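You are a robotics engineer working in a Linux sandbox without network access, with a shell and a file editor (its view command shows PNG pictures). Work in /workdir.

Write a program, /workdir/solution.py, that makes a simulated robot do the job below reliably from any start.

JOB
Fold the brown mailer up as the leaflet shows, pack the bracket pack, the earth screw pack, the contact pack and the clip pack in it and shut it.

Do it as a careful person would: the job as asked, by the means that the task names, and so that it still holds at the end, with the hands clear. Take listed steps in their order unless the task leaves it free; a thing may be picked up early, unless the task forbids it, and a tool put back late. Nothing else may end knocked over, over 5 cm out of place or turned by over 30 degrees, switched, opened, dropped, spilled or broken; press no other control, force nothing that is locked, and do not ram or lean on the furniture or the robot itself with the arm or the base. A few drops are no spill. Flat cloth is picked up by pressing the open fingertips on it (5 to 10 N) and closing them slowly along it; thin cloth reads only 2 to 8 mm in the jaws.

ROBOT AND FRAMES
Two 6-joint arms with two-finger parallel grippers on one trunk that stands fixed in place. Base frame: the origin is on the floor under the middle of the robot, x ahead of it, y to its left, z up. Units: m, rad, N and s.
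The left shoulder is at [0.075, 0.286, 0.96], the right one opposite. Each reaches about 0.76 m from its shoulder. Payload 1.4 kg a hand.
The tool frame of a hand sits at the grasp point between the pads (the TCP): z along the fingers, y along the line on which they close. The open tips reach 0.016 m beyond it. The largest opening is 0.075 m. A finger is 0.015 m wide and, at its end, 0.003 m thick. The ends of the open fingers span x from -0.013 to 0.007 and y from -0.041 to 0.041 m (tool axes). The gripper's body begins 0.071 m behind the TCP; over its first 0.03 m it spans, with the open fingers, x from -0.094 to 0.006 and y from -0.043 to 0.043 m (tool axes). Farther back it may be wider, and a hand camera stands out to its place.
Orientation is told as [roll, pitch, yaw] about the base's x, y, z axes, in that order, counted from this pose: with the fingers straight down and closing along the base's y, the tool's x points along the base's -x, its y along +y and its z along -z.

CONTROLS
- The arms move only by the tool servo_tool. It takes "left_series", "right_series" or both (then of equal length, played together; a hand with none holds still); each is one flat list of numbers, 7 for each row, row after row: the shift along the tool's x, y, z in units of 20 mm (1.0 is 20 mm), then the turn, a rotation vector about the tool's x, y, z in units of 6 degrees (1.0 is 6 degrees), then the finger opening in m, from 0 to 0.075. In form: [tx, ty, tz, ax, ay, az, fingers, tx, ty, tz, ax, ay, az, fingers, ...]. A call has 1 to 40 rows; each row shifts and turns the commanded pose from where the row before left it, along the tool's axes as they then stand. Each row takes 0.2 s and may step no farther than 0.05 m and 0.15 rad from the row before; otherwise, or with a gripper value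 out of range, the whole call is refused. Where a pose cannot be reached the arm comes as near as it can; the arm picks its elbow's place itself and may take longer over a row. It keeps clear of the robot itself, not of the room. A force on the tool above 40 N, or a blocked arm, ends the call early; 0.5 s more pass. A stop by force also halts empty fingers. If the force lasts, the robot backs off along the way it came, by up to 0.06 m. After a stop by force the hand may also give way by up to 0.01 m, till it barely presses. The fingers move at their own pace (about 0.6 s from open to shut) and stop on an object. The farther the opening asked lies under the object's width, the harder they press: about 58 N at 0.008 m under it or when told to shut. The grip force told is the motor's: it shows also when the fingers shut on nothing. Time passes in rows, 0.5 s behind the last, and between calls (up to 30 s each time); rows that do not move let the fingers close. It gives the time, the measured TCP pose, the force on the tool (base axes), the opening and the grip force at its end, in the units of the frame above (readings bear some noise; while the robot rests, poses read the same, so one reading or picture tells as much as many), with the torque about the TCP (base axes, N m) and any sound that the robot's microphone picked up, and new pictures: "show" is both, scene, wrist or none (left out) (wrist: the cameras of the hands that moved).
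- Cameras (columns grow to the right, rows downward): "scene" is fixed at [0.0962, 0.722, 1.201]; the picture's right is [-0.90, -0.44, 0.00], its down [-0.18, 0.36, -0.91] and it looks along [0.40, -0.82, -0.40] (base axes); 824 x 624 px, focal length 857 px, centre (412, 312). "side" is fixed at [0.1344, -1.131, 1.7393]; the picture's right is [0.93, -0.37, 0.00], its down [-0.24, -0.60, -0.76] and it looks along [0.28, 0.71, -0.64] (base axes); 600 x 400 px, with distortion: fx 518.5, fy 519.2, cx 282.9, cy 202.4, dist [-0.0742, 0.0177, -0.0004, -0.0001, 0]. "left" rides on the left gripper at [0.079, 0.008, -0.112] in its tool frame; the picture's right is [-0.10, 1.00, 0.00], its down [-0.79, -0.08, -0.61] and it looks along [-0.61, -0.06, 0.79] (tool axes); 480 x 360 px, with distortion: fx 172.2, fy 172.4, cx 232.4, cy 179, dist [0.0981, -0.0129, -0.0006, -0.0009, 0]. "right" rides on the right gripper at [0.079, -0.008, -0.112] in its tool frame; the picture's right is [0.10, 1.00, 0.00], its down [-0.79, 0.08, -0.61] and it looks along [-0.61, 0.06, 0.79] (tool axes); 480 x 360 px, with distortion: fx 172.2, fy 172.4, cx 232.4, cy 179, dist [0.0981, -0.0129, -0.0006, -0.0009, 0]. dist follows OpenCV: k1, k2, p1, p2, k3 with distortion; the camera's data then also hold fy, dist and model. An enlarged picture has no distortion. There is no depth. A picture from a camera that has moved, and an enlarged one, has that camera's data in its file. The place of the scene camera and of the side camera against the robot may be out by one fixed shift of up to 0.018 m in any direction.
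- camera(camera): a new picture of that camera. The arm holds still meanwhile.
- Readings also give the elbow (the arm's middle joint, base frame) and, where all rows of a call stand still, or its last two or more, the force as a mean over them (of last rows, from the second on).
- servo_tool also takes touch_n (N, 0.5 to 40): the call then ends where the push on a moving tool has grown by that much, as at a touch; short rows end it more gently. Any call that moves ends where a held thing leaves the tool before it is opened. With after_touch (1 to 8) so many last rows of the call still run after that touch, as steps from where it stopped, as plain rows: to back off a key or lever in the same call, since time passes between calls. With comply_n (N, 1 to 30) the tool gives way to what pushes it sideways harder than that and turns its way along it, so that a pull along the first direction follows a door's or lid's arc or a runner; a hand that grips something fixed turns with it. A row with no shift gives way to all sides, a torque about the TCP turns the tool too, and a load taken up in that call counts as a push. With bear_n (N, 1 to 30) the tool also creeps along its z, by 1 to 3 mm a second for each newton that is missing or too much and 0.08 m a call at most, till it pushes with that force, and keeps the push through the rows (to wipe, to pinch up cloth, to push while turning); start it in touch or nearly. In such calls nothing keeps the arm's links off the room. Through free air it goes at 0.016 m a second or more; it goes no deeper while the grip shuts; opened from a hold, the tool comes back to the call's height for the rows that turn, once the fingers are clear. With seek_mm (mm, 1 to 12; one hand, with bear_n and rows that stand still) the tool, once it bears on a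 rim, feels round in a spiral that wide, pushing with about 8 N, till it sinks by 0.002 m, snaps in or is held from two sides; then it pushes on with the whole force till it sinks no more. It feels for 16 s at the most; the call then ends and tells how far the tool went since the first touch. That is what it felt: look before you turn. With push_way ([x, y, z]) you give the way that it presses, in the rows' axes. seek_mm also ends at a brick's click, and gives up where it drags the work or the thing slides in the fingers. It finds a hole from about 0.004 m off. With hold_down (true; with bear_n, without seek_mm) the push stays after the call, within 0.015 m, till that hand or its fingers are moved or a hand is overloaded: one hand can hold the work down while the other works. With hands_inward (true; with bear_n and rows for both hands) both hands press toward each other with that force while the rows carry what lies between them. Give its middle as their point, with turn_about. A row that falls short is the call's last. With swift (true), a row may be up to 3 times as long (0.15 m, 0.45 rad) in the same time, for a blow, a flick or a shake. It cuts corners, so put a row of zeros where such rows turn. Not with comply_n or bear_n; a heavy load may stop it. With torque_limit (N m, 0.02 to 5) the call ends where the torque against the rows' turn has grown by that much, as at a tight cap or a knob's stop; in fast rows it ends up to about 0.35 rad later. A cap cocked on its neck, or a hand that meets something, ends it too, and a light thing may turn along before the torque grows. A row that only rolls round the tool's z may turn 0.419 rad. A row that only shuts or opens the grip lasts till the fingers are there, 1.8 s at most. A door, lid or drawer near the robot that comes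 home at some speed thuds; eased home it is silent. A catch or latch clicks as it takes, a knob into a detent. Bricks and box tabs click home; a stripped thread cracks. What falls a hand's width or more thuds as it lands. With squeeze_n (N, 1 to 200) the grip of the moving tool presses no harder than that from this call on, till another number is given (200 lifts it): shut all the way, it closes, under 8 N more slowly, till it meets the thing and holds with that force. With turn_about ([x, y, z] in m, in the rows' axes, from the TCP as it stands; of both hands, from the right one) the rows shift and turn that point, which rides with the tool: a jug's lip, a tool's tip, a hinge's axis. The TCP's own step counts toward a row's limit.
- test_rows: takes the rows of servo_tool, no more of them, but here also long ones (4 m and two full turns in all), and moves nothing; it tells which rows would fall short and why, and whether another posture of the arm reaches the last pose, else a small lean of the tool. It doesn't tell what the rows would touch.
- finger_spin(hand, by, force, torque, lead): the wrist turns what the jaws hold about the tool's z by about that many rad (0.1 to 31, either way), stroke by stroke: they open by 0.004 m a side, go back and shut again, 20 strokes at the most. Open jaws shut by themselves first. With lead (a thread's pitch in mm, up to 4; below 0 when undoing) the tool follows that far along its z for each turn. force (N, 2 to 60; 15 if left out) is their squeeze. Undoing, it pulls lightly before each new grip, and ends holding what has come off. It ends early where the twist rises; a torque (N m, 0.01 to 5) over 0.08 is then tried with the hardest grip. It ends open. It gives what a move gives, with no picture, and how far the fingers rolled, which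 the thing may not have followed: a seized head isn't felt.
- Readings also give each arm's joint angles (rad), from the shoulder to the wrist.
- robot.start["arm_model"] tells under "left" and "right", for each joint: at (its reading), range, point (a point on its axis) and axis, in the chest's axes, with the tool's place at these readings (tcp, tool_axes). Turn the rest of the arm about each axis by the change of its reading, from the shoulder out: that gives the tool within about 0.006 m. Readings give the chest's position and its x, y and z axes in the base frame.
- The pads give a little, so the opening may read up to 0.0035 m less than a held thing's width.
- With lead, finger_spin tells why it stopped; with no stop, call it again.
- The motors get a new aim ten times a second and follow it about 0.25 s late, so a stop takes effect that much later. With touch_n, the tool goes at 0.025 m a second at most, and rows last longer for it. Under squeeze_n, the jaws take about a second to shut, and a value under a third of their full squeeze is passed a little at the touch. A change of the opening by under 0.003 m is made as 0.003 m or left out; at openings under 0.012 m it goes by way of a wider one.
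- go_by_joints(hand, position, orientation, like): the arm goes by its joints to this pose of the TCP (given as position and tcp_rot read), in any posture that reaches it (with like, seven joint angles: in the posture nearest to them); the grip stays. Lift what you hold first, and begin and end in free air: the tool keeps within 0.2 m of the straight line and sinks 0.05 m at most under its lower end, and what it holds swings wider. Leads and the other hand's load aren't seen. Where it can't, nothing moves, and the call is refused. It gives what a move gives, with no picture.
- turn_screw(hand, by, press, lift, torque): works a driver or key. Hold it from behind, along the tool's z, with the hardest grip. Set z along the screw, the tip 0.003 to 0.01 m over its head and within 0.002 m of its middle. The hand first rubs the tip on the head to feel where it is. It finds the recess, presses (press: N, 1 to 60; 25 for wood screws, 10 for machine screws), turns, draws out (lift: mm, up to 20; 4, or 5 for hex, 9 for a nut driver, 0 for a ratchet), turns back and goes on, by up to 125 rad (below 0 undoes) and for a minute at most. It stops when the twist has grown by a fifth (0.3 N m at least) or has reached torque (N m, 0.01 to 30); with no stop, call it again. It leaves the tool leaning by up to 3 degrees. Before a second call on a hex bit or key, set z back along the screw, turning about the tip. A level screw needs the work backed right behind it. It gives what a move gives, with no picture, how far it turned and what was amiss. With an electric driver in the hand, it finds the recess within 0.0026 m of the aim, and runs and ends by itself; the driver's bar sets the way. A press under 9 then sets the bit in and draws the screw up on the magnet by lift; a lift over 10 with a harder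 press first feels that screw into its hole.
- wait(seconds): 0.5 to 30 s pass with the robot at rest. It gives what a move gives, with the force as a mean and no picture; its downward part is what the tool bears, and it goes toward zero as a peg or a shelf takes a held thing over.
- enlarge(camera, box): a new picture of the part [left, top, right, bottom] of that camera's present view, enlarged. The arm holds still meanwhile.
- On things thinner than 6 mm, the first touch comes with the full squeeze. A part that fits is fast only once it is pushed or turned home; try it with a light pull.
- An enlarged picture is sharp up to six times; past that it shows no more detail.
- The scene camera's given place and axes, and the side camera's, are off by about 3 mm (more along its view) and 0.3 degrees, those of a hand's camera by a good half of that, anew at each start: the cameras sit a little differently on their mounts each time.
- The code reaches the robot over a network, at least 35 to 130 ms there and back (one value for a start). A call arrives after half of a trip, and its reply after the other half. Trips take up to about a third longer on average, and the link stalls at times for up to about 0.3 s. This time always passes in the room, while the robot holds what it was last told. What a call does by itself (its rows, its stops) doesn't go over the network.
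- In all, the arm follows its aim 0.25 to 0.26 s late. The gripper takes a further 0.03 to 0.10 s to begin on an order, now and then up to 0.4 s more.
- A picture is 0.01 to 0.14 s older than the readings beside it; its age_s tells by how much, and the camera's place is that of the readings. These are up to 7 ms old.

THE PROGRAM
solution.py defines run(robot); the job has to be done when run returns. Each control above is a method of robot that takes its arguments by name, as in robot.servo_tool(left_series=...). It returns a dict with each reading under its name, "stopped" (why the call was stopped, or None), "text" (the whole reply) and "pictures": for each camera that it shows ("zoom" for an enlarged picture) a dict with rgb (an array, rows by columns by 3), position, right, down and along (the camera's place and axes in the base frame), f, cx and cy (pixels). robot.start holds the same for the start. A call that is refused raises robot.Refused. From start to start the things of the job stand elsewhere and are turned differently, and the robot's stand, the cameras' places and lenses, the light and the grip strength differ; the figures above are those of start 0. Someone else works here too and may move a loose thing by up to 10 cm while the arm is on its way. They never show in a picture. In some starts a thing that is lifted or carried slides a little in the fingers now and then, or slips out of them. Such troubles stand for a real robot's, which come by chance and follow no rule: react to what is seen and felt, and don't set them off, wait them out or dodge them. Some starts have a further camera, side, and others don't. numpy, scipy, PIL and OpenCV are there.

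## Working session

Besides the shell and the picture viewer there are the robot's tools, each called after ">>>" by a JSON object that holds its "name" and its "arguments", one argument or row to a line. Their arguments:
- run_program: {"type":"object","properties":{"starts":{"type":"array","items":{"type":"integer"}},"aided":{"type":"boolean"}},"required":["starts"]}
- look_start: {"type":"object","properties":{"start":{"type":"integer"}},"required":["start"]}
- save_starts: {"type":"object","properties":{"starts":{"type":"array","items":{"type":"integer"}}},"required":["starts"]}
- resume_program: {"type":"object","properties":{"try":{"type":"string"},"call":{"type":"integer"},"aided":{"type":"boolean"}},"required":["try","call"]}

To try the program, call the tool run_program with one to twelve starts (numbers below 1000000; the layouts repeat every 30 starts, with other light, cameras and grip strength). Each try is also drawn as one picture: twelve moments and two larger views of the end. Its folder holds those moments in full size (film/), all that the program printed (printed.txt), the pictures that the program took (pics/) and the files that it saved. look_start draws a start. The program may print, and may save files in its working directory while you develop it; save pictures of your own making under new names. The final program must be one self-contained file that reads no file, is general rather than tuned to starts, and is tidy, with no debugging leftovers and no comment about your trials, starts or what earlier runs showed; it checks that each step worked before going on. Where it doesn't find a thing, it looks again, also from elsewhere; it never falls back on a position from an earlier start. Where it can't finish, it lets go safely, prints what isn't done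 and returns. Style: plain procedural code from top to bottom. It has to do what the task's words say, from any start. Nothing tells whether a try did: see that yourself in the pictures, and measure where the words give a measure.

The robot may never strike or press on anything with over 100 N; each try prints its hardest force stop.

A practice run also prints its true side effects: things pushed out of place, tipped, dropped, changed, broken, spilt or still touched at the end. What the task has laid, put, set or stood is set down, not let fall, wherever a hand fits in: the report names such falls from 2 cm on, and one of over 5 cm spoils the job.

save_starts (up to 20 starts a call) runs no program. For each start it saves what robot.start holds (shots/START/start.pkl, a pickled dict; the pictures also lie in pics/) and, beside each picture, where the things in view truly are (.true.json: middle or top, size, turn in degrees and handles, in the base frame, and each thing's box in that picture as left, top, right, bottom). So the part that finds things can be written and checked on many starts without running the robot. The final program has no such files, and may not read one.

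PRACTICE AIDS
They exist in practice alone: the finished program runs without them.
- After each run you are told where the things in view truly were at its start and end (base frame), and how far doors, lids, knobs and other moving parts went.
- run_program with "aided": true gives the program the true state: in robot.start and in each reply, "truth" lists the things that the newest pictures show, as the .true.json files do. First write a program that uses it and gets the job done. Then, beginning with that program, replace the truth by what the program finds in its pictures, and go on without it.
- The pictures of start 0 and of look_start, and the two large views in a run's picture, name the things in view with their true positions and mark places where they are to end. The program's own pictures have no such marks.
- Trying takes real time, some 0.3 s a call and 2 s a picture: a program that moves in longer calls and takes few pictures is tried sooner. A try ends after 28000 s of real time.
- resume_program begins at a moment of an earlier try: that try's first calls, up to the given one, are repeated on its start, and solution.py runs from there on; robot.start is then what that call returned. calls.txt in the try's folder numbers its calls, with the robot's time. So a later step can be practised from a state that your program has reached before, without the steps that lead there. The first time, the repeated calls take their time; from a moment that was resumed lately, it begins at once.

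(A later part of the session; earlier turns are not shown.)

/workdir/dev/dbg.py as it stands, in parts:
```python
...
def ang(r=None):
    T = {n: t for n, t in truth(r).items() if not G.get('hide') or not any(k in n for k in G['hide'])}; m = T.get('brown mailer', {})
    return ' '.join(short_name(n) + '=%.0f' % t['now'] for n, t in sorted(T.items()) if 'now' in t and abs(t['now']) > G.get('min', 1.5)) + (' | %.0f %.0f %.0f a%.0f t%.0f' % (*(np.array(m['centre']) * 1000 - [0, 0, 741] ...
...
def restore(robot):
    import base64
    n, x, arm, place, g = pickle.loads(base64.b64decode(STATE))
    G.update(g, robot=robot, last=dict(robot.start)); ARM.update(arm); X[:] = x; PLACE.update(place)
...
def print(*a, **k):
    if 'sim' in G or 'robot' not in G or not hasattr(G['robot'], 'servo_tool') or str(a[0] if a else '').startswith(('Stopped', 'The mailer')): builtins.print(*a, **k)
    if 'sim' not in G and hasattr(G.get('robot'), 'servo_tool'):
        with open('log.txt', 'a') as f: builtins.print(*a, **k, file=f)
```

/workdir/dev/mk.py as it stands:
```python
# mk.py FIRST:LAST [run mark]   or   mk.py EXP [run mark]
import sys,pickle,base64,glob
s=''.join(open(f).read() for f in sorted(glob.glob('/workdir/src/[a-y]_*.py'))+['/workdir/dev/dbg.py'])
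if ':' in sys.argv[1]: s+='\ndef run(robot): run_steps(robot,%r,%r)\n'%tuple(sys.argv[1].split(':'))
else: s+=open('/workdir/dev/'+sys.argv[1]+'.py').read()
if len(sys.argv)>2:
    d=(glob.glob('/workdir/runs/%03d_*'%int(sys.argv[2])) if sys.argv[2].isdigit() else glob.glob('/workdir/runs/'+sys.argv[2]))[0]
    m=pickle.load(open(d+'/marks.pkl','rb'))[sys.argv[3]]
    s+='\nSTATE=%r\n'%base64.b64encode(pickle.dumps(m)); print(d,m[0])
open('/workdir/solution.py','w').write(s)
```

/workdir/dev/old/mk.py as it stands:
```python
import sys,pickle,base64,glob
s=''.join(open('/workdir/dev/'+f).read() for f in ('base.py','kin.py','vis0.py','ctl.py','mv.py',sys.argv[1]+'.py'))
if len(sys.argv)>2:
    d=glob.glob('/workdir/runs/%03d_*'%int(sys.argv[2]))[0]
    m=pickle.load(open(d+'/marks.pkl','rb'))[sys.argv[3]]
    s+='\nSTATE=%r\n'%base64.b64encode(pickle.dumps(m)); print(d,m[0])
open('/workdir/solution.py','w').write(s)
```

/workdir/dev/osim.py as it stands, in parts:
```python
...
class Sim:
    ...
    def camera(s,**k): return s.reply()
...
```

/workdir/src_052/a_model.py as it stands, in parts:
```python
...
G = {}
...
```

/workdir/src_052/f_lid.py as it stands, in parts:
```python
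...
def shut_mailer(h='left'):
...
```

```bash
cd /workdir && sed -n '/MARK fold_wings/,$p' runs/054_start3/printed.txt | sed -E 's/ (rbea|rfea|lfea|lbea|rowa|lowa|riwa|liwa|llwi|rlwi|rwto)=[0-9]+//g' | cut -c1-120 | sed -n '6,22p;36,52p'; sed -n '/MARK fold_right_side/,/MARK fold_tuck/p' runs/054_start3/printed.txt | sed -E 's/ (rbea|rfea|lfea|lbea|rowa|lowa|riwa|liwa|llwi|rlwi|rwto)=[0-9]+//g' | cut -c1-140; for s in 11 9 2 4; do grep "MARK fold_wings" runs/054_start$s/printed.txt; grep "^lowered" runs/054_start$s/printed.txt | cut -c1-170; done
```

```text
lowered l [ -2.7  59.4 156.2] e [10  9  6] w74.9 lwto=79 li=35 | 415 -35 14 a-1 t8 
follow 3.8 l [-12.2  58.9 147.6] e [3 8 5] w69.4 lwto=79 li=37 | 411 -35 13 a1 t7 
follow 7.2 l [-13.1  58.4 146.1] e [2 7 3] w69.4 lwto=79 | 411 -35 13 a1 t7 
follow 10.1 l [-14.   56.7 146.5] e [1 6 4] w69.4 lwto=79 | 411 -35 14 a1 t7 
follow 12.6 l [-17.3  51.2 142.9] e [-3  0  7] w62.0 lwto=79 | 410 -36 18 a1 t10 
follow 12.4 l [-17.4  51.9 141.2] e [-3  1  6] w62.4 lwto=79 | 410 -36 17 a1 t9 
follow 12.4 l [-17.1  52.1 140.9] e [-3  1  5] w62.0 lwto=79 | 410 -36 17 a1 t9 
follow 14.8 l [-20.4  53.5 131.7] e [-7  3  3] w57.3 lwto=79 | 410 -36 16 a2 t9 
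follow 13.3 l [-19.9  53.9 131. ] e [-7  3  2] w56.9 lwto=79 | 410 -36 16 a2 t9 
follow 13.2 l [-19.9  53.7 130.7] e [-7  3  2] w56.9 lwto=79 | 410 -36 16 a1 t9 
follow 15.9 l [-23.9  54.7 122.3] e [-10   4   0] w56.6 lwto=79 | 410 -37 17 a2 t9 
follow 14.3 l [-22.9  54.4 122.2] e [-9  4  0] w56.6 lwto=79 | 410 -37 17 a2 t9 
follow 14.2 l [-22.6  54.6 122.2] e [-9  4  0] w56.6 lwto=79 | 410 -37 17 a2 t9 
follow 16.7 l [-27.6  57.  110.1] e [-8  6 -3] w56.6 lwto=79 | 409 -38 15 a2 t8 
follow 15.0 l [-27.5  57.3 109.4] e [-8  6 -3] w56.6 lwto=79 | 409 -38 15 a2 t8 
follow 14.8 l [-27.5  57.3 109. ] e [-8  6 -4] w56.6 lwto=79 | 409 -38 15 a2 t8 
follow 16.1 l [-33.2  59.   96.9] e [-9  8 -8] w56.9 lwto=79 | 407 -41 9 a4 t5 
 resync l True [-3.  3. -3.]
 look#81 l OK 0.70 16 moved [43.  11.1 -0.2] err [2. 2. 0.] li=48/45 tfl=37/39 lwto=83/94/85/95
 resync r True [ 2.  1. -1.]
 look#82 r OK 0.78 4 moved [ 4.8  4.3 -0.6] err [ 1. -3. -1.]/84/95/100
pressed r [ -7.4 103.5  59.3] e [-2  0 -6] w9.4 bwa=90 fwa=90 li=45 tfl=39 | 405 -42 0 a6 t0 
 look#83 l OK 0.77 1 moved [ 1.  -3.3 -0.3] err [2. 2. 0.]/84/95/100
lowered l [-21.1  51.4 145.1] e [-11   1  -9] w74.9 lwto=94 li=50 tfl=41 | 405 -41 0 a6 t0 
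follow 2.4 l [-26.7  54.6 129.9] e [-12   3 -12] w68.6 lwto=94 li=54 tfl=43 | 405 -41 0 a6 t0 
follow 4.0 l [-24.7  56.5 130.5] e [-10   5 -12] w68.6 lwto=94 li=54 tfl=44 | 405 -41 0 a6 t0 
follow 4.8 l [-19.1  53.9 136.4] e [-4  3 -6] w68.6 lwto=94 li=52 tfl=44 | 405 -41 0 a6 t0 
follow 4.2 l [-12.7  53.4 136.1] e [1 2 1] w62.8 lwto=94 li=56 tfl=45 | 405 -41 0 a6 t0 
follow 3.2 l [ -5.   47.5 137.9] e [ 8 -3  9] w53.8 lwto=94 li=58 tfl=45 | 405 -41 0 a6 t0 
follow 2.9 l [ -1.1  47.1 138.2] e [11 -4  9] w53.8 lwto=94 li=57 tfl=45 | 405 -41 0 a6 t0 
follow 3.0 l [ -2.2  47.3 137.5] e [10 -4  9] w53.8 lwto=94 li=58 tfl=45 | 405 -41 0 a6 t0 
follow 2.3 l [-18.4  54.2 117.8] e [-5  3 -5] w45.2 lwto=94 li=69 | 405 -41 0 a6 t0 
follow 2.5 l [-15.4  52.8 119.5] e [-2  2 -3] w45.2 lwto=94 li=68 tfl=45 | 405 -41 0 a6 t0 
follow 3.0 l [-13.4  51.5 120.8] e [ 0  1 -2] w45.2 lwto=94 li=67 tfl=45 | 405 -41 0 a6 t0 
MARK fold_right_side 391 t=698 fwa=89 lwto=79 | 404 -2 0 a0 t0
 look#54 r OK 0.74 4 moved [ 1.3  1.  -0. ] err [ 5. -3. -0.] 
grip r [-21.5 100.3  32.4] e [-1  0 -2] w9.0 bwa=89 fwa=89 | 403 -4 1 a1 t0 
 look#55 l OK 0.77 4 moved [-1.3 -0.5  0.1] err [ 4. -2. -1.] lwto=82/79
pinch l [ 63.1  61.1 217.3] e [-1 -1 -3] w14.0 fwa=89 | 414 1 1 a6 t0 
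25 l [ 70.7  60.8 216. ] e [-10  -1  -1] w2.3 fwa=89 li=-3 tfl=13 | 414 1 0 a5 t0 
55 l [ 89.   58.8 210.3] e [-11  -3   6] w2.3 fwa=89 li=-11 tfl=39 | 416 1 0 a4 t0 
85 l [106.8  58.5 193.1] e [-6 -3  8] w2.3 bwa=85 fwa=89 li=-23 tfl=74 | 417 1 0 a4 t0 
112 l [113.9  58.2 174.6] e [-6 -4 11] w2.3 bwa=85 fwa=89 li=-31 tfl=103 | 417 0 1 a4 t0 
done l [ 42.  217.2 223.4] e [ 2 -3  1] w35.5 bwa=89 fwa=89 li=-10 | 417 0 1 a4 t0 
 look#56 l OK 0.73 3 moved [-5.1  0.7  0.1] err [ 3. -3. -1.] li=-10/-10 tfl=54/? lwto=82/79
MARK fold_tuck 417 t=750 bwa=89 fwa=89 lwto=79 li=-10 tfl=51 | 417 0 0 a4 t0
MARK fold_wings 558 t=1011 fwa=90 llwi=102 li=-8 rbea=90 rfea=90 riwa=97 rlwi=90 rowa=90 rwto=82 tfl=48 | 426 -40 0 a0 t0
lowered l [-15.1  49.9 146.9] e [ 0 -1 -3] w75.0 llwi=102 lwto=80 li=38 rbea=90 rfea=90 riwa=94 rlwi=90 rowa=90 rwto=86 tfl=53 | 425 -39 0 a0 t0 
MARK fold_wings 539 t=977 fwa=90 llwi=94 li=-9 rbea=90 rfea=90 riwa=99 rlwi=93 rowa=90 rwto=80 tfl=50 | 435 -29 0 a0 t0
lowered l [-15.   48.7 148.1] e [ 0 -2 -2] w75.0 llwi=93 lwto=80 li=37 rbea=90 rfea=90 riwa=99 rlwi=93 rowa=90 rwto=80 tfl=57 | 433 -28 0 a1 t0 
MARK fold_wings 576 t=1084 fwa=90 llwi=103 li=-9 rbea=90 rfea=90 riwa=99 rlwi=88 rowa=90 rwto=81 tfl=38 | 424 -30 0 a-1 t0
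lowered l [-15.7  48.7 147.4] e [-1 -2 -3] w74.9 llwi=103 lwto=82 li=38 rbea=90 rfea=90 riwa=90 rlwi=88 rowa=90 rwto=90 tfl=53 | 421 -28 0 a0 t0 
MARK fold_wings 591 t=1117 fwa=90 llwi=103 li=-7 rbea=90 rfea=90 riwa=98 rlwi=90 rowa=90 rwto=81 tfl=38 | 430 -38 0 a-1 t0
lowered l [-17.8  49.9 146.9] e [-3 -1 -3] w75.0 llwi=103 lwto=80 li=38 rbea=90 rfea=90 riwa=95 rlwi=90 rowa=90 rwto=85 tfl=54 | 427 -36 0 a0 t0 
```

```bash
cd /workdir && sed -n '579,596p' runs/054_start3/calls.txt | cut -c1-110; cat > dev/e33.py <<'E'
def run(robot):
    G.update(robot=robot,last=dict(robot.start)); 
    for c in ('scene','side','left','right'):
        try: robot.camera(camera=c)
        except robot.Refused: pass
    builtins.print(ang())
E
python dev/mk.py e33
```

```text
579 1053.0 s servo_tool
580 1054.3 s servo_tool
581 1055.0 s go_by_joints
582 1057.0 s servo_tool
583 1057.0 s camera
584 1059.8 s servo_tool
585 1060.8 s servo_tool
586 1062.2 s servo_tool
587 1063.7 s servo_tool
588 1066.5 s servo_tool
589 1066.5 s camera
590 1070.3 s servo_tool
591 1071.9 s servo_tool
592 1075.1 s servo_tool
593 1076.0 s servo_tool
594 1076.8 s servo_tool
595 1077.5 s servo_tool
596 1078.5 s servo_tool
```

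```bash
cd /workdir && cat > dev/e33.py <<'E'
_note=note
def note(tag,*a):
    _note(tag,*a)
    if tag in ('pressed','lowered'):
        for c in ('scene','side','right'):
            try: G['robot'].camera(camera=c)
            except G['robot'].Refused: pass
    if tag=='lowered': raise KeyError
def run(robot):
    restore(robot)
    try: shut_mailer()
    except KeyError: pass
E
python dev/mk.py e33 054_start3 fold_wings
```

```text
/workdir/runs/054_start3 578
```

>>> {"name": "resume_program", "arguments": {
  "try": "054_start3",
  "call": 578,
  "aided": true
}}

```text
start 3: the program ran to its end; ended at 1075 s after 19 calls; force stops 0; side effects: so box lid is still touched; so box right side is still touched; so box flap is still touched; so brackets does not stay where it was left; so screws does not stay where it was left; so box does not stay where it was left; picture: runs/055_start3/film.png
truly, at the start (base frame, m): brown mailer middle [0.325, 0.097, 0.741], turned -75.0 degrees; bracket pack middle [0.354, 0.447, 0.752], turned -24.0 degrees; brown mailer inside top [0.329, 0.098, 0.743], turned -75.0 degrees; earth screw pack middle [0.406, 0.325, 0.749], turned 73.0 degrees; contact pack middle [0.262, -0.185, 0.75], turned -178.0 degrees; clip pack middle [0.275, -0.323, 0.749], turned -35.0 degrees; brown mailer right front ear middle [0.269, -0.049, 0.741], turned to -0.0 degrees (shut 90.0, open 0.0); brown mailer right outer wall middle [0.36, -0.033, 0.741], turned to 0.0 degrees (shut 90.0, open 0.0); brown mailer right wall top middle [0.369, -0.067, 0.741], turned to 0.0 degrees (shut 90.0, open 0.0); brown mailer right inner wall middle [0.377, -0.1, 0.741], turned to 0.0 degrees (shut 90.0, open 0.0); brown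 mailer front wall middle [0.235, 0.074, 0.741], turned to 0.0 degrees (shut 90.0, open 0.0); brown mailer left outer wall middle [0.29, 0.228, 0.741], turned to 0.0 degrees (shut 90.0, open 0.0); brown mailer left wall top middle [0.281, 0.262, 0.741], turned to 0.0 degrees (shut 90.0, open 0.0); brown mailer left front ear middle [0.204, 0.197, 0.741], turned to -0.0 degrees (shut 90.0, open 0.0); brown mailer left inner wall middle [0.273, 0.295, 0.741], turned to 0.0 degrees (shut 90.0, open 0.0); brown mailer right back ear middle [0.446, -0.002, 0.741], turned to 0.0 degrees (shut 90.0, open 0.0)
truly, at the end (base frame, m): brown mailer middle [0.415, -0.033, 0.756], turned -91.0 degrees; bracket pack middle [0.449, -0.038, 0.769], turned -93.0 degrees; brown mailer inside top [0.419, -0.034, 0.758], turned -91.0 degrees; earth screw pack middle [0.39, 0.017, 0.774], turned 0.0 degrees; contact pack middle [0.389, -0.038, 0.767], turned 179.0 degrees; clip pack middle [0.392, -0.087, 0.759], turned -2.0 degrees; brown mailer right wall top middle [0.413, -0.141, 0.805], turned to 81.3 degrees (shut 90.0, open 0.0); brown mailer left lid wing middle [0.424, 0.04, 0.868], turned to 97.1 degrees (shut 90.0, open 0.0); brown mailer right lid wing middle [0.42, -0.135, 0.843], turned to 100.5 degrees (shut 90.0, open 0.0); brown mailer right outer wall middle [0.413, -0.14, 0.773], turned to 89.7 degrees (shut 90.0, open 0.0); brown mailer right inner wall middle [0.413, -0.133, 0.775], turned to 98.0 degrees (shut 90.0, open 0.0); brown mailer left wall top middle [0.417, 0.057, 0.833], turned to 78.6 degrees (shut 90.0, open 0.0); brown mailer lid middle [0.441, -0.05, 0.868], turned to 32.9 degrees (shut 90.0, open 0.0); brown mailer left inner wall middle [0.417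, 0.057, 0.803], turned to 100.6 degrees (shut 90.0, open 0.0); brown mailer left outer wall middle [0.417, 0.065, 0.802], turned to 89.7 degrees (shut 90.0, open 0.0); brown mailer tuck flap middle [0.38, -0.056, 0.919], turned to 49.9 degrees (shut 90.0, open 0.0)
truly, parts that move: brown mailer right front ear turns from 90 (shut) to 0 (open) degrees: -0 at the start, -4.9 to 148.6 on the way, 90 at the end; brown mailer right outer wall turns from 90 (shut) to 0 (open) degrees: 0 at the start, 0 to 90.4 on the way, 89.7 at the end; brown mailer right wall top turns from 90 (shut) to 0 (open) degrees: 0 at the start, -0.4 to 99.4 on the way, 81.3 at the end; brown mailer right inner wall turns from 90 (shut) to 0 (open) degrees: 0 at the start, 0 to 116 on the way, 98 at the end; brown mailer front wall turns from 90 (shut) to 0 (open) degrees: 0 at the start, 0 to 137.6 on the way, 89.5 at the end; brown mailer left outer wall turns from 90 (shut) to 0 (open) degrees: 0 at the start, -30.3 to 90.4 on the way, 89.7 at the end; brown mailer left wall top turns from 90 (shut) to 0 (open) degrees: 0 at the start, -2.4 to 90.4 on the way, 78.6 at the end; brown mailer left front ear turns from 90 (shut) to 0 (open) degrees: -0 at the start, -4.9 to 146.2 on the way, 89.6 at the end
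```

```bash
cd /workdir && ls runs/055_start3/pics | grep png; cat runs/055_start3/log.txt | cut -c1-170; python - <<'E'
import cv2,glob,numpy as np
fs=sorted(glob.glob('/workdir/runs/055_start3/pics/*.png'))
ims=[cv2.resize(cv2.imread(f),(660,495)) for f in fs if 'scene' in f or 'right' in f][-4:]
cv2.imwrite('/tmp/l.png',np.vstack([np.hstack(ims[:2]),np.hstack(ims[2:])]))
E
```

```text
641_right.png
645_scene.png
646_side.png
647_right.png
649_left.png
653_scene.png
654_side.png
655_right.png
 resync r True [-1. -1. -2.]
 look#0 r OK 0.76 3 moved [ 2.  -0.7  0. ] err [ 3. -1. -0.] tfl=51/40
pressed r [ -8.  103.3  63.7] e [-3  0 -1] w7.4 bwa=90 fwa=90 li=-11 rbea=90 rfea=90 riwa=98 rlwi=101 rowa=90 rwto=81 tfl=40 | 417 -36 0 a-2 t0 
 look#1 l OK 0.77 1 moved [-1.  -0.8  0.3] err [ 3. -0. -1.] tfl=51/40 lwto=83/79
lowered l [ -0.6  56.8 157.3] e [12  6  7] w74.9 liwa=101 llwi=97 lowa=90 lwto=79 li=32 riwa=98 rlwi=100 rowa=90 rwto=81 tfl=50 | 415 -33 15 a-1 t8 
```

View /tmp/l.png

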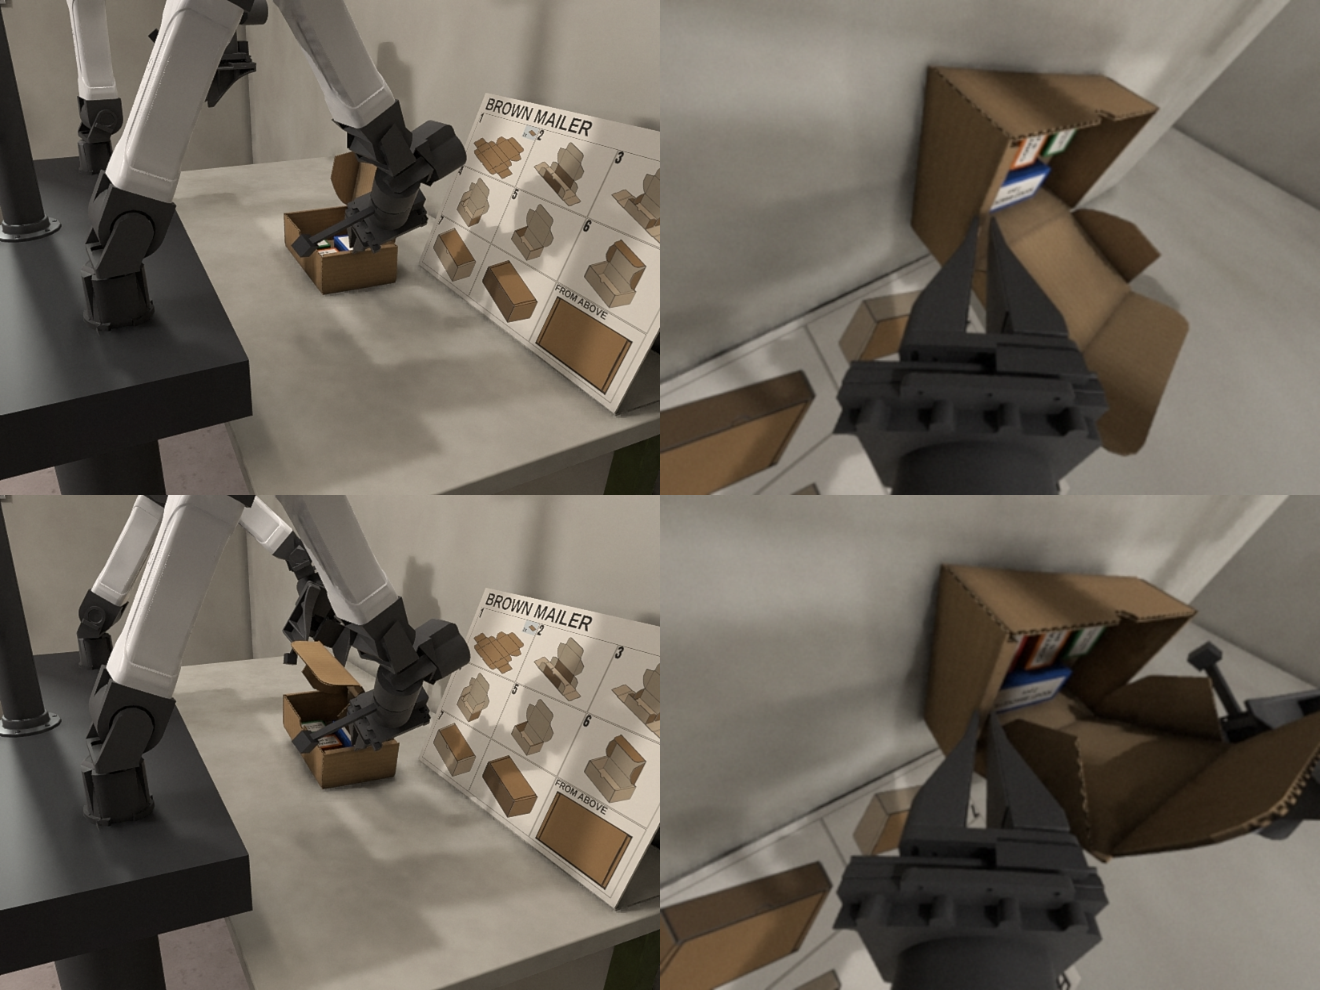

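```bash
cd /workdir && cat > dev/e33.py <<'E'
_go=go; _reach=reach; _shut=shut_lid
def shut_lid(h): G['on']=0; _shut(h)
def go(h,*a,**k):
    r=_go(h,*a,**k)
    if 'on' in G:
        note('go',h); G['robot'].camera(camera='left'); G['on']+=1
        if G['on']==2: raise KeyError
    return r
def reach(h,*a,**k):
    r=_reach(h,*a,**k)
    if 'on' in G: note('reach',h); G['robot'].camera(camera='left')
    return r
def run(robot):
    restore(robot)
    try: shut_mailer()
    except KeyError: pass
E
python dev/mk.py e33 054_start3 fold_wings
```

```text
/workdir/runs/054_start3 578
```

>>> {"name": "resume_program", "arguments": {
  "try": "054_start3",
  "call": 578,
  "aided": true
}}

```text
start 3: the program ran to its end; ended at 1075 s after 17 calls; force stops 0; side effects: so box lid is still touched; so box right roll is still touched; so box flap is still touched; so brackets does not stay where it was left; so screws does not stay where it was left; so box does not stay where it was left; picture: runs/056_start3/film.png
truly, at the start (base frame, m): brown mailer middle [0.325, 0.097, 0.741], turned -75.0 degrees; bracket pack middle [0.354, 0.447, 0.752], turned -24.0 degrees; brown mailer inside top [0.329, 0.098, 0.743], turned -75.0 degrees; earth screw pack middle [0.406, 0.325, 0.749], turned 73.0 degrees; contact pack middle [0.262, -0.185, 0.75], turned -178.0 degrees; clip pack middle [0.275, -0.323, 0.749], turned -35.0 degrees; brown mailer right front ear middle [0.269, -0.049, 0.741], turned to -0.0 degrees (shut 90.0, open 0.0); brown mailer right outer wall middle [0.36, -0.033, 0.741], turned to 0.0 degrees (shut 90.0, open 0.0); brown mailer right wall top middle [0.369, -0.067, 0.741], turned to 0.0 degrees (shut 90.0, open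 0.0); brown mailer right inner wall middle [0.377, -0.1, 0.741], turned to 0.0 degrees (shut 90.0, open 0.0); brown mailer front wall middle [0.235, 0.074, 0.741], turned to 0.0 degrees (shut 90.0, open 0.0); brown mailer left outer wall middle [0.29, 0.228, 0.741], turned to 0.0 degrees (shut 90.0, open 0.0); brown mailer left wall top middle [0.281, 0.262, 0.741], turned to 0.0 degrees (shut 90.0, open 0.0); brown mailer left front ear middle [0.204, 0.197, 0.741], turned to -0.0 degrees (shut 90.0, open 0.0); brown mailer left inner wall middle [0.273, 0.295, 0.741], turned to 0.0 degrees (shut 90.0, open 0.0); brown mailer right back ear middle [0.446, -0.002, 0.741], turned to 0.0 degrees (shut 90.0, open 0.0)
truly, at the end (base frame, m): brown mailer middle [0.417, -0.036, 0.756], turned -92.0 degrees; bracket pack middle [0.45, -0.041, 0.769], turned -94.0 degrees; brown mailer inside top [0.421, -0.036, 0.758], turned -92.0 degrees; earth screw pack middle [0.392, 0.015, 0.774], turned -1.0 degrees; contact pack middle [0.391, -0.04, 0.767], turned 178.0 degrees; clip pack middle [0.393, -0.089, 0.759], turned -3.0 degrees; brown mailer right wall top middle [0.413, -0.143, 0.804], turned to 94.1 degrees (shut 90.0, open 0.0); brown mailer right lid wing middle [0.419, -0.136, 0.841], turned to 100.5 degrees (shut 90.0, open 0.0); brown mailer left lid wing middle [0.425, 0.038, 0.866], turned to 97.1 degrees (shut 90.0, open 0.0); brown mailer right outer wall middle [0.413, -0.142, 0.773], turned to 90.4 degrees (shut 90.0, open 0.0); brown mailer right inner wall middle [0.413, -0.136, 0.774], turned to 86.3 degrees (shut 90.0, open 0.0); brown mailer left wall top middle [0.42, 0.054, 0.833], turned to 78.6 degrees (shut 90.0, open 0.0); brown mailer left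 inner wall middle [0.42, 0.055, 0.803], turned to 100.6 degrees (shut 90.0, open 0.0); brown mailer left outer wall middle [0.421, 0.062, 0.802], turned to 89.7 degrees (shut 90.0, open 0.0); brown mailer lid middle [0.441, -0.052, 0.866], turned to 35.3 degrees (shut 90.0, open 0.0); brown mailer tuck flap middle [0.377, -0.057, 0.915], turned to 49.5 degrees (shut 90.0, open 0.0)
truly, parts that move: brown mailer right front ear turns from 90 (shut) to 0 (open) degrees: -0 at the start, -0 to 89.5 on the way, 89.5 at the end; brown mailer right outer wall turns from 90 (shut) to 0 (open) degrees: 0 at the start, 0 to 90.4 on the way, 90.4 at the end; brown mailer right wall top turns from 90 (shut) to 0 (open) degrees: 0 at the start, 0 to 94.1 on the way, 94.1 at the end; brown mailer right inner wall turns from 90 (shut) to 0 (open) degrees: 0 at the start, 0 to 98 on the way, 86.3 at the end; brown mailer front wall turns from 90 (shut) to 0 (open) degrees: 0 at the start, 0 to 89.5 on the way, 89.5 at the end; brown mailer left outer wall turns from 90 (shut) to 0 (open) degrees: 0 at the start, 0 to 89.7 on the way, 89.7 at the end; brown mailer left wall top turns from 90 (shut) to 0 (open) degrees: 0 at the start, 0 to 78.6 on the way, 78.6 at the end; brown mailer left front ear turns from 90 (shut) to 0 (open) degrees: -0 at the start, -0 to 89.6 on the way, 89.6 at the end
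```

```bash
cd /workdir && cat runs/056_start3/log.txt | cut -c1-170; python - <<'E'
import cv2,glob,numpy as np
fs=sorted(glob.glob('/workdir/runs/056_start3/pics/*left.png'))
cv2.imwrite('/tmp/l.png',np.hstack([cv2.imread(f) for f in fs][-3:]))
E
```

```text
 resync r True [-1. -1. -1.]
 look#0 r OK 0.77 3 moved [ 1.8 -0.9  0.1] err [ 3. -0. -0.] tfl=51/40
pressed r [ -6.5 105.   60.3] e [-1 -2 -5] w9.4 bwa=90 fwa=90 liwa=101 lwto=79 li=-11 riwa=96 rlwi=101 rowa=90 rwto=84 tfl=40 | 417 -36 0 a-2 t0 
 look#1 l OK 0.78 1 moved [-0.7 -0.1  0.2] err [ 3. -1. -1.] lwto=83/79 rwto=79/86 riwa=100/94
reach l [ 98.7 120.1 179.3] e [1 0 6] w74.9 bwa=90 fwa=90 llwi=97 lwto=79 li=-11 riwa=94 rlwi=101 rowa=90 rwto=87 tfl=40 | 417 -36 0 a-2 t0 
go l [ 97.5  61.4 187.4] e [ 0 16 12] w74.9 bwa=89 fwa=90 llwi=97 lwto=79 li=-16 riwa=86 rlwi=101 rowa=90 rwto=94 tfl=67 | 419 -37 16 a-3 t9 
go l [ -1.   59.4 158.3] e [12  9  7] w74.9 liwa=101 llwi=97 lowa=90 lwto=79 li=35 rbea=90 riwa=86 rlwi=100 rowa=90 rwto=94 | 417 -36 15 a-2 t8 
```

View /tmp/l.png

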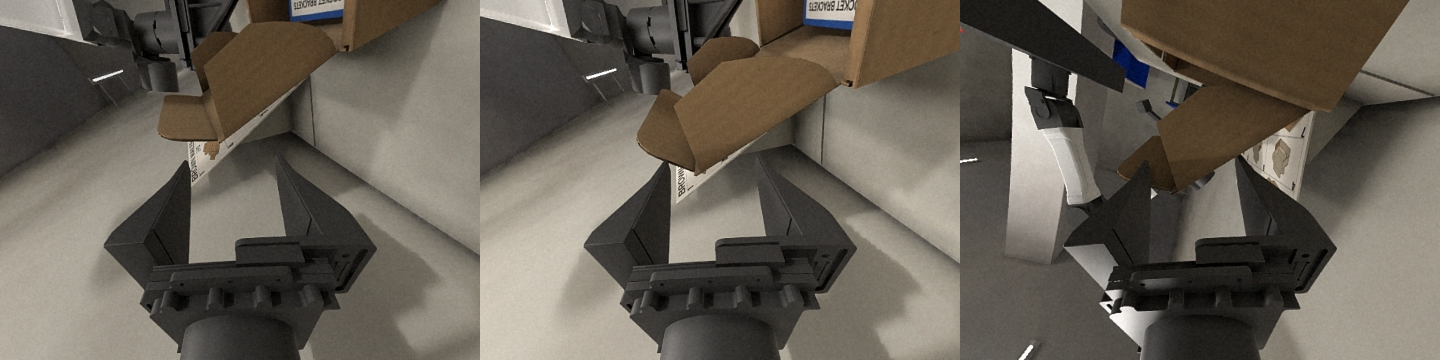

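```bash
cd /workdir && ls && wc -l src/*.py
```

```text
dev
pics
runs
shots
solution.py
src
src_052
src_ctx8
start0
  229 src/a_model.py
  341 src/b_see.py
  240 src/c_move.py
  263 src/d_pack.py
  532 src/e_fold.py
  161 src/f_lid.py
   37 src/g_run.py
 1803 total
```

```bash
cd /workdir && cat src/a_model.py
```

```text
import cv2
import numpy as np
from scipy.optimize import least_squares
from scipy.spatial.distance import cdist
from scipy.spatial.transform import Rotation

HANDS = ('left', 'right')
SIDE = {'left': 1, 'right': -1}
OTHER = {'left': 'right', 'right': 'left'}
DOWN = np.diag([-1.0, 1.0, -1.0])
TABLE = 0.740
TABLE_DEPTH = 0.55
OPEN = 0.075
G = {}
ARM = {}


class Stuck(Exception):
    """A step could not be done."""


# ---------------------------------------------------------------- geometry

def cos(deg):
    return np.cos(np.radians(deg))


def sin(deg):
    return np.sin(np.radians(deg))


def expr(v):
    return cv2.Rodrigues(np.asarray(v, float))[0]


def logr(R):
    return Rotation.from_matrix(R).as_rotvec()


def rx(deg):
    return expr([np.radians(deg), 0, 0])


def ry(deg):
    return expr([0, np.radians(deg), 0])


def rz(deg):
    return expr([0, 0, np.radians(deg)])


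def wrapped(deg, period=360):
    return (deg + period / 2) % period - period / 2


def square(M):
    u, _, v = np.linalg.svd(np.array(M, float).T)
    return u @ v


# ---------------------------------------------------------------- the mailer
# Box frame, in mm: origin under the middle of the base, x towards the lid, y to the left.

def rect(x0, x1, y0, y1):
    return [(x0, y0), (x1, y0), (x1, y1), (x0, y1)]


def die_cut():
    """Each panel of the flat blank: parent, point and axis of its crease, outline."""
    tuck = [(244.2, 87), (282, 87), (293, 84), (301, 76), (304, 65)]
    cut = {'base': (None, (0, 0), (0, 0, 1), rect(-61.5, 61.5, -103.2, 103.2)),
           'front wall': ('base', (-61.5, 0), (0, 1, 0), rect(-124.6, -61.5, -100, 100)),
           'back wall': ('base', (61.5, 0), (0, -1, 0), rect(61.5, 124.6, -100, 100)),
           'lid': ('back wall', (124.6, 0), (0, -1, 0), rect(124.6, 244.2, -92.3, 92.3)),
           'tuck flap': ('lid', (244.2, 0), (0, -1, 0), tuck + [(x, -y) for x, y in tuck[::-1]])}
    ear = [(65.5, 100), (122.8, 100), (121, 134), (107.5, 156.8), (69, 156.8), (65.5, 153)]
    wing = [(127, 92.2), (131, 106), (141, 120), (158, 133.5), (180, 146), (220.5, 146), (238.5, 92.2)]
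    for h, g in SIDE.items():
        for name, parent, y0, outline in (
                ('front ear', 'front wall', 100, [(-x, y) for x, y in ear]),
                ('back ear', 'back wall', 100, ear),
                ('outer wall', 'base', 103.2, rect(-63.5, 63.5, 103.2, 166.3)),
                ('wall top', h + ' outer wall', 166.3, rect(-59.5, 59.5, 166.3, 173)),
                ('inner wall', h + ' wall top', 173, [(-59.5, 173), (59.5, 173), (56, 233.5), (-56, 233.5)]),
                ('lid wing', 'lid', 92.2, wing)):
            cut[h + ' ' + name] = (parent, (0, g * y0), (g, 0, 0), [(x, g * y) for x, y in outline])
    return cut


PANELS = die_cut()

# The estimate X (covariance G['cov']): the base's x, y and yaw, the angle of each crease, and for each
# arm its joint offsets, its shift, its camera's mount and the slack left at its latest picture.
BOX = [0, 1, 2]
CREASE = {name: 2 + i for i, name in enumerate(PANELS) if i}
FIRST = {h: 19 + 21 * i for i, h in enumerate(HANDS)}
ARM_SIGMA = np.repeat([0.035, 0.035, 0.012, 0.0012, 0.003, 0.0006, 0.002], 3)
X = np.zeros(61)


def frames(x):
    """For each panel the rotation and shift that take its flat mid-plane (m) to the base frame."""
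    out = {'base': (expr([0, 0, x[2]]), np.array([x[0], x[1], TABLE + 0.0015]))}
    for name, i in CREASE.items():
        parent, point, axis, _ = PANELS[name]
        R, t = out[parent]
        Q, c = expr(np.multiply(axis, x[i])), np.array([*point, 0]) / 1000
        out[name] = R @ Q, t + R @ (c - Q @ c)
    return out


def angle(name):
    return np.degrees(X[CREASE[name]])


def box_axes():
    return expr([0, 0, X[2]])


def to_world(xyz):
    return np.array([X[0], X[1], TABLE]) + box_axes() @ xyz / 1000


def to_box(p):
    return (p - [X[0], X[1], TABLE]) @ box_axes() * 1000


# ---------------------------------------------------------------- the arms

JOINTS = [0, 1, 3, 4, 5, 6]
STIFFNESS = np.array([80, 80, 80, 10, 10, 10.0])
LAG = np.array([8, 27, 16, 24, 21, 15]) * 1e-3
PLAY = np.array([3, 2, 1, 3, 2.5, 3]) * 1e-3


def load_arms(start):
    chest = np.array(start['chest position'])
    for h in HANDS:
        m = start['arm_model'][h]
        axis = np.array(m['axis'])[JOINTS]
        ARM[h] = dict(at=np.array(m['at'])[JOINTS], range=np.array(m['range'])[JOINTS],
                      point=np.array(m['point'])[JOINTS] + chest, tcp=np.array(m['tcp']) + chest,
                      axis=axis / np.linalg.norm(axis, axis=1)[:, None], R=square(m['tool_axes']))


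def fk(h, q, more=False):
    """Tool pose at these joint angles; with more, also the Jacobian and the joints' places."""
    a = ARM[h]
    R, t, axes, points = np.eye(3), np.zeros(3), [], []
    for w, c, d in zip(a['axis'], a['point'], q - a['at']):
        axes.append(R @ w)
        points.append(R @ c + t)
        Q = expr(w * d)
        R, t = R @ Q, t + R @ (c - Q @ c)
    p = R @ a['tcp'] + t
    if not more:
        return p, R @ a['R']
    axes, points = np.array(axes), np.array(points)
    return p, R @ a['R'], np.vstack([np.cross(axes, p - points).T, axes.T]), points


def ik(h, p, R, q, spare=0.0):
    """Joint angles near q for a tool pose, keeping spare rad off the joints' ends, and how far they fall short."""
    low, high = ARM[h]['range'].T + spare * np.array([[1, 1, 5, 1, 1, 1], [-1] * 6])
    q = np.clip(q, low, high)
    for _ in range(60):
        p0, R0, J, _ = fk(h, q, True)
        e = np.r_[p - p0, 0.1 * logr(R @ R0.T)]
        J[3:] *= 0.1
        pull = J.T @ e
        J[:, ((q <= low) & (pull < 0)) | ((q >= high) & (pull > 0))] = 0
        d = np.linalg.solve(J.T @ J + (1e-6 + 0.01 * e @ e) * np.eye(6), J.T @ e)
        q = np.clip(q + d / max(1, np.abs(d).max() / 0.3), low, high)
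        if np.abs(d).max() < 2e-5:
            break
    return q, np.linalg.norm(e)


def read(h):
    r = G['last']
    return np.array(r[h + '_position'], float), Rotation.from_euler('xyz', r[h + '_tcp_rot']).as_matrix() @ DOWN


def motor(h):
    return ik(h, *read(h), np.array(G['last'][h + '_joint angles'])[JOINTS])[0]


def opening(h):
    return min(OPEN, G['last'][h + '_gripper_width'])


def true_pose(h, q, x=X):
    """Where the tool really is at these motor angles."""
    e = x[FIRST[h]:]
    p, R = fk(h, q + e[:6] - PLAY * ARM[h]['way'])
    return p + e[6:9] + e[15:18], expr(e[18:21]) @ R


def motor_for(h, p, R, q):
    e = X[FIRST[h]:]
    slack = e[:6] - PLAY * ARM[h]['way']
    q, short = ik(h, p - e[6:9] - e[15:18], expr(-e[18:21]) @ R, q + slack, 0.07)
    return q - slack, short


def where(h):
    return true_pose(h, motor(h))


def aim(h):
    return true_pose(h, ARM[h]['q'])


def call(name, **args):
    reply = getattr(G['robot'], name)(**args)
    G['last'].update(reply)
    G['clicks'] = G.get('clicks', 0) + sum(line.count('click') for line in reply['text'].splitlines() if 'heard' in line)
    return reply


def begin(robot):
    G.update(robot=robot, last=dict(robot.start))
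    load_arms(robot.start)
    X[:] = 0
    X[0] = 0.4
    G['cov'] = np.diag(np.r_[0.1, 0.1, 1.0, [0.003] * 16, ARM_SIGMA, ARM_SIGMA] ** 2)
    for h, a in ARM.items():
        a.update(cmd=read(h), sure=False, q=motor(h), home=motor(h), way=np.zeros(6), bias=np.zeros(6), lag=LAG, load=np.zeros(6), push=np.zeros(4),
                 w=min(OPEN, robot.start[h + '_gripper_width']))
```

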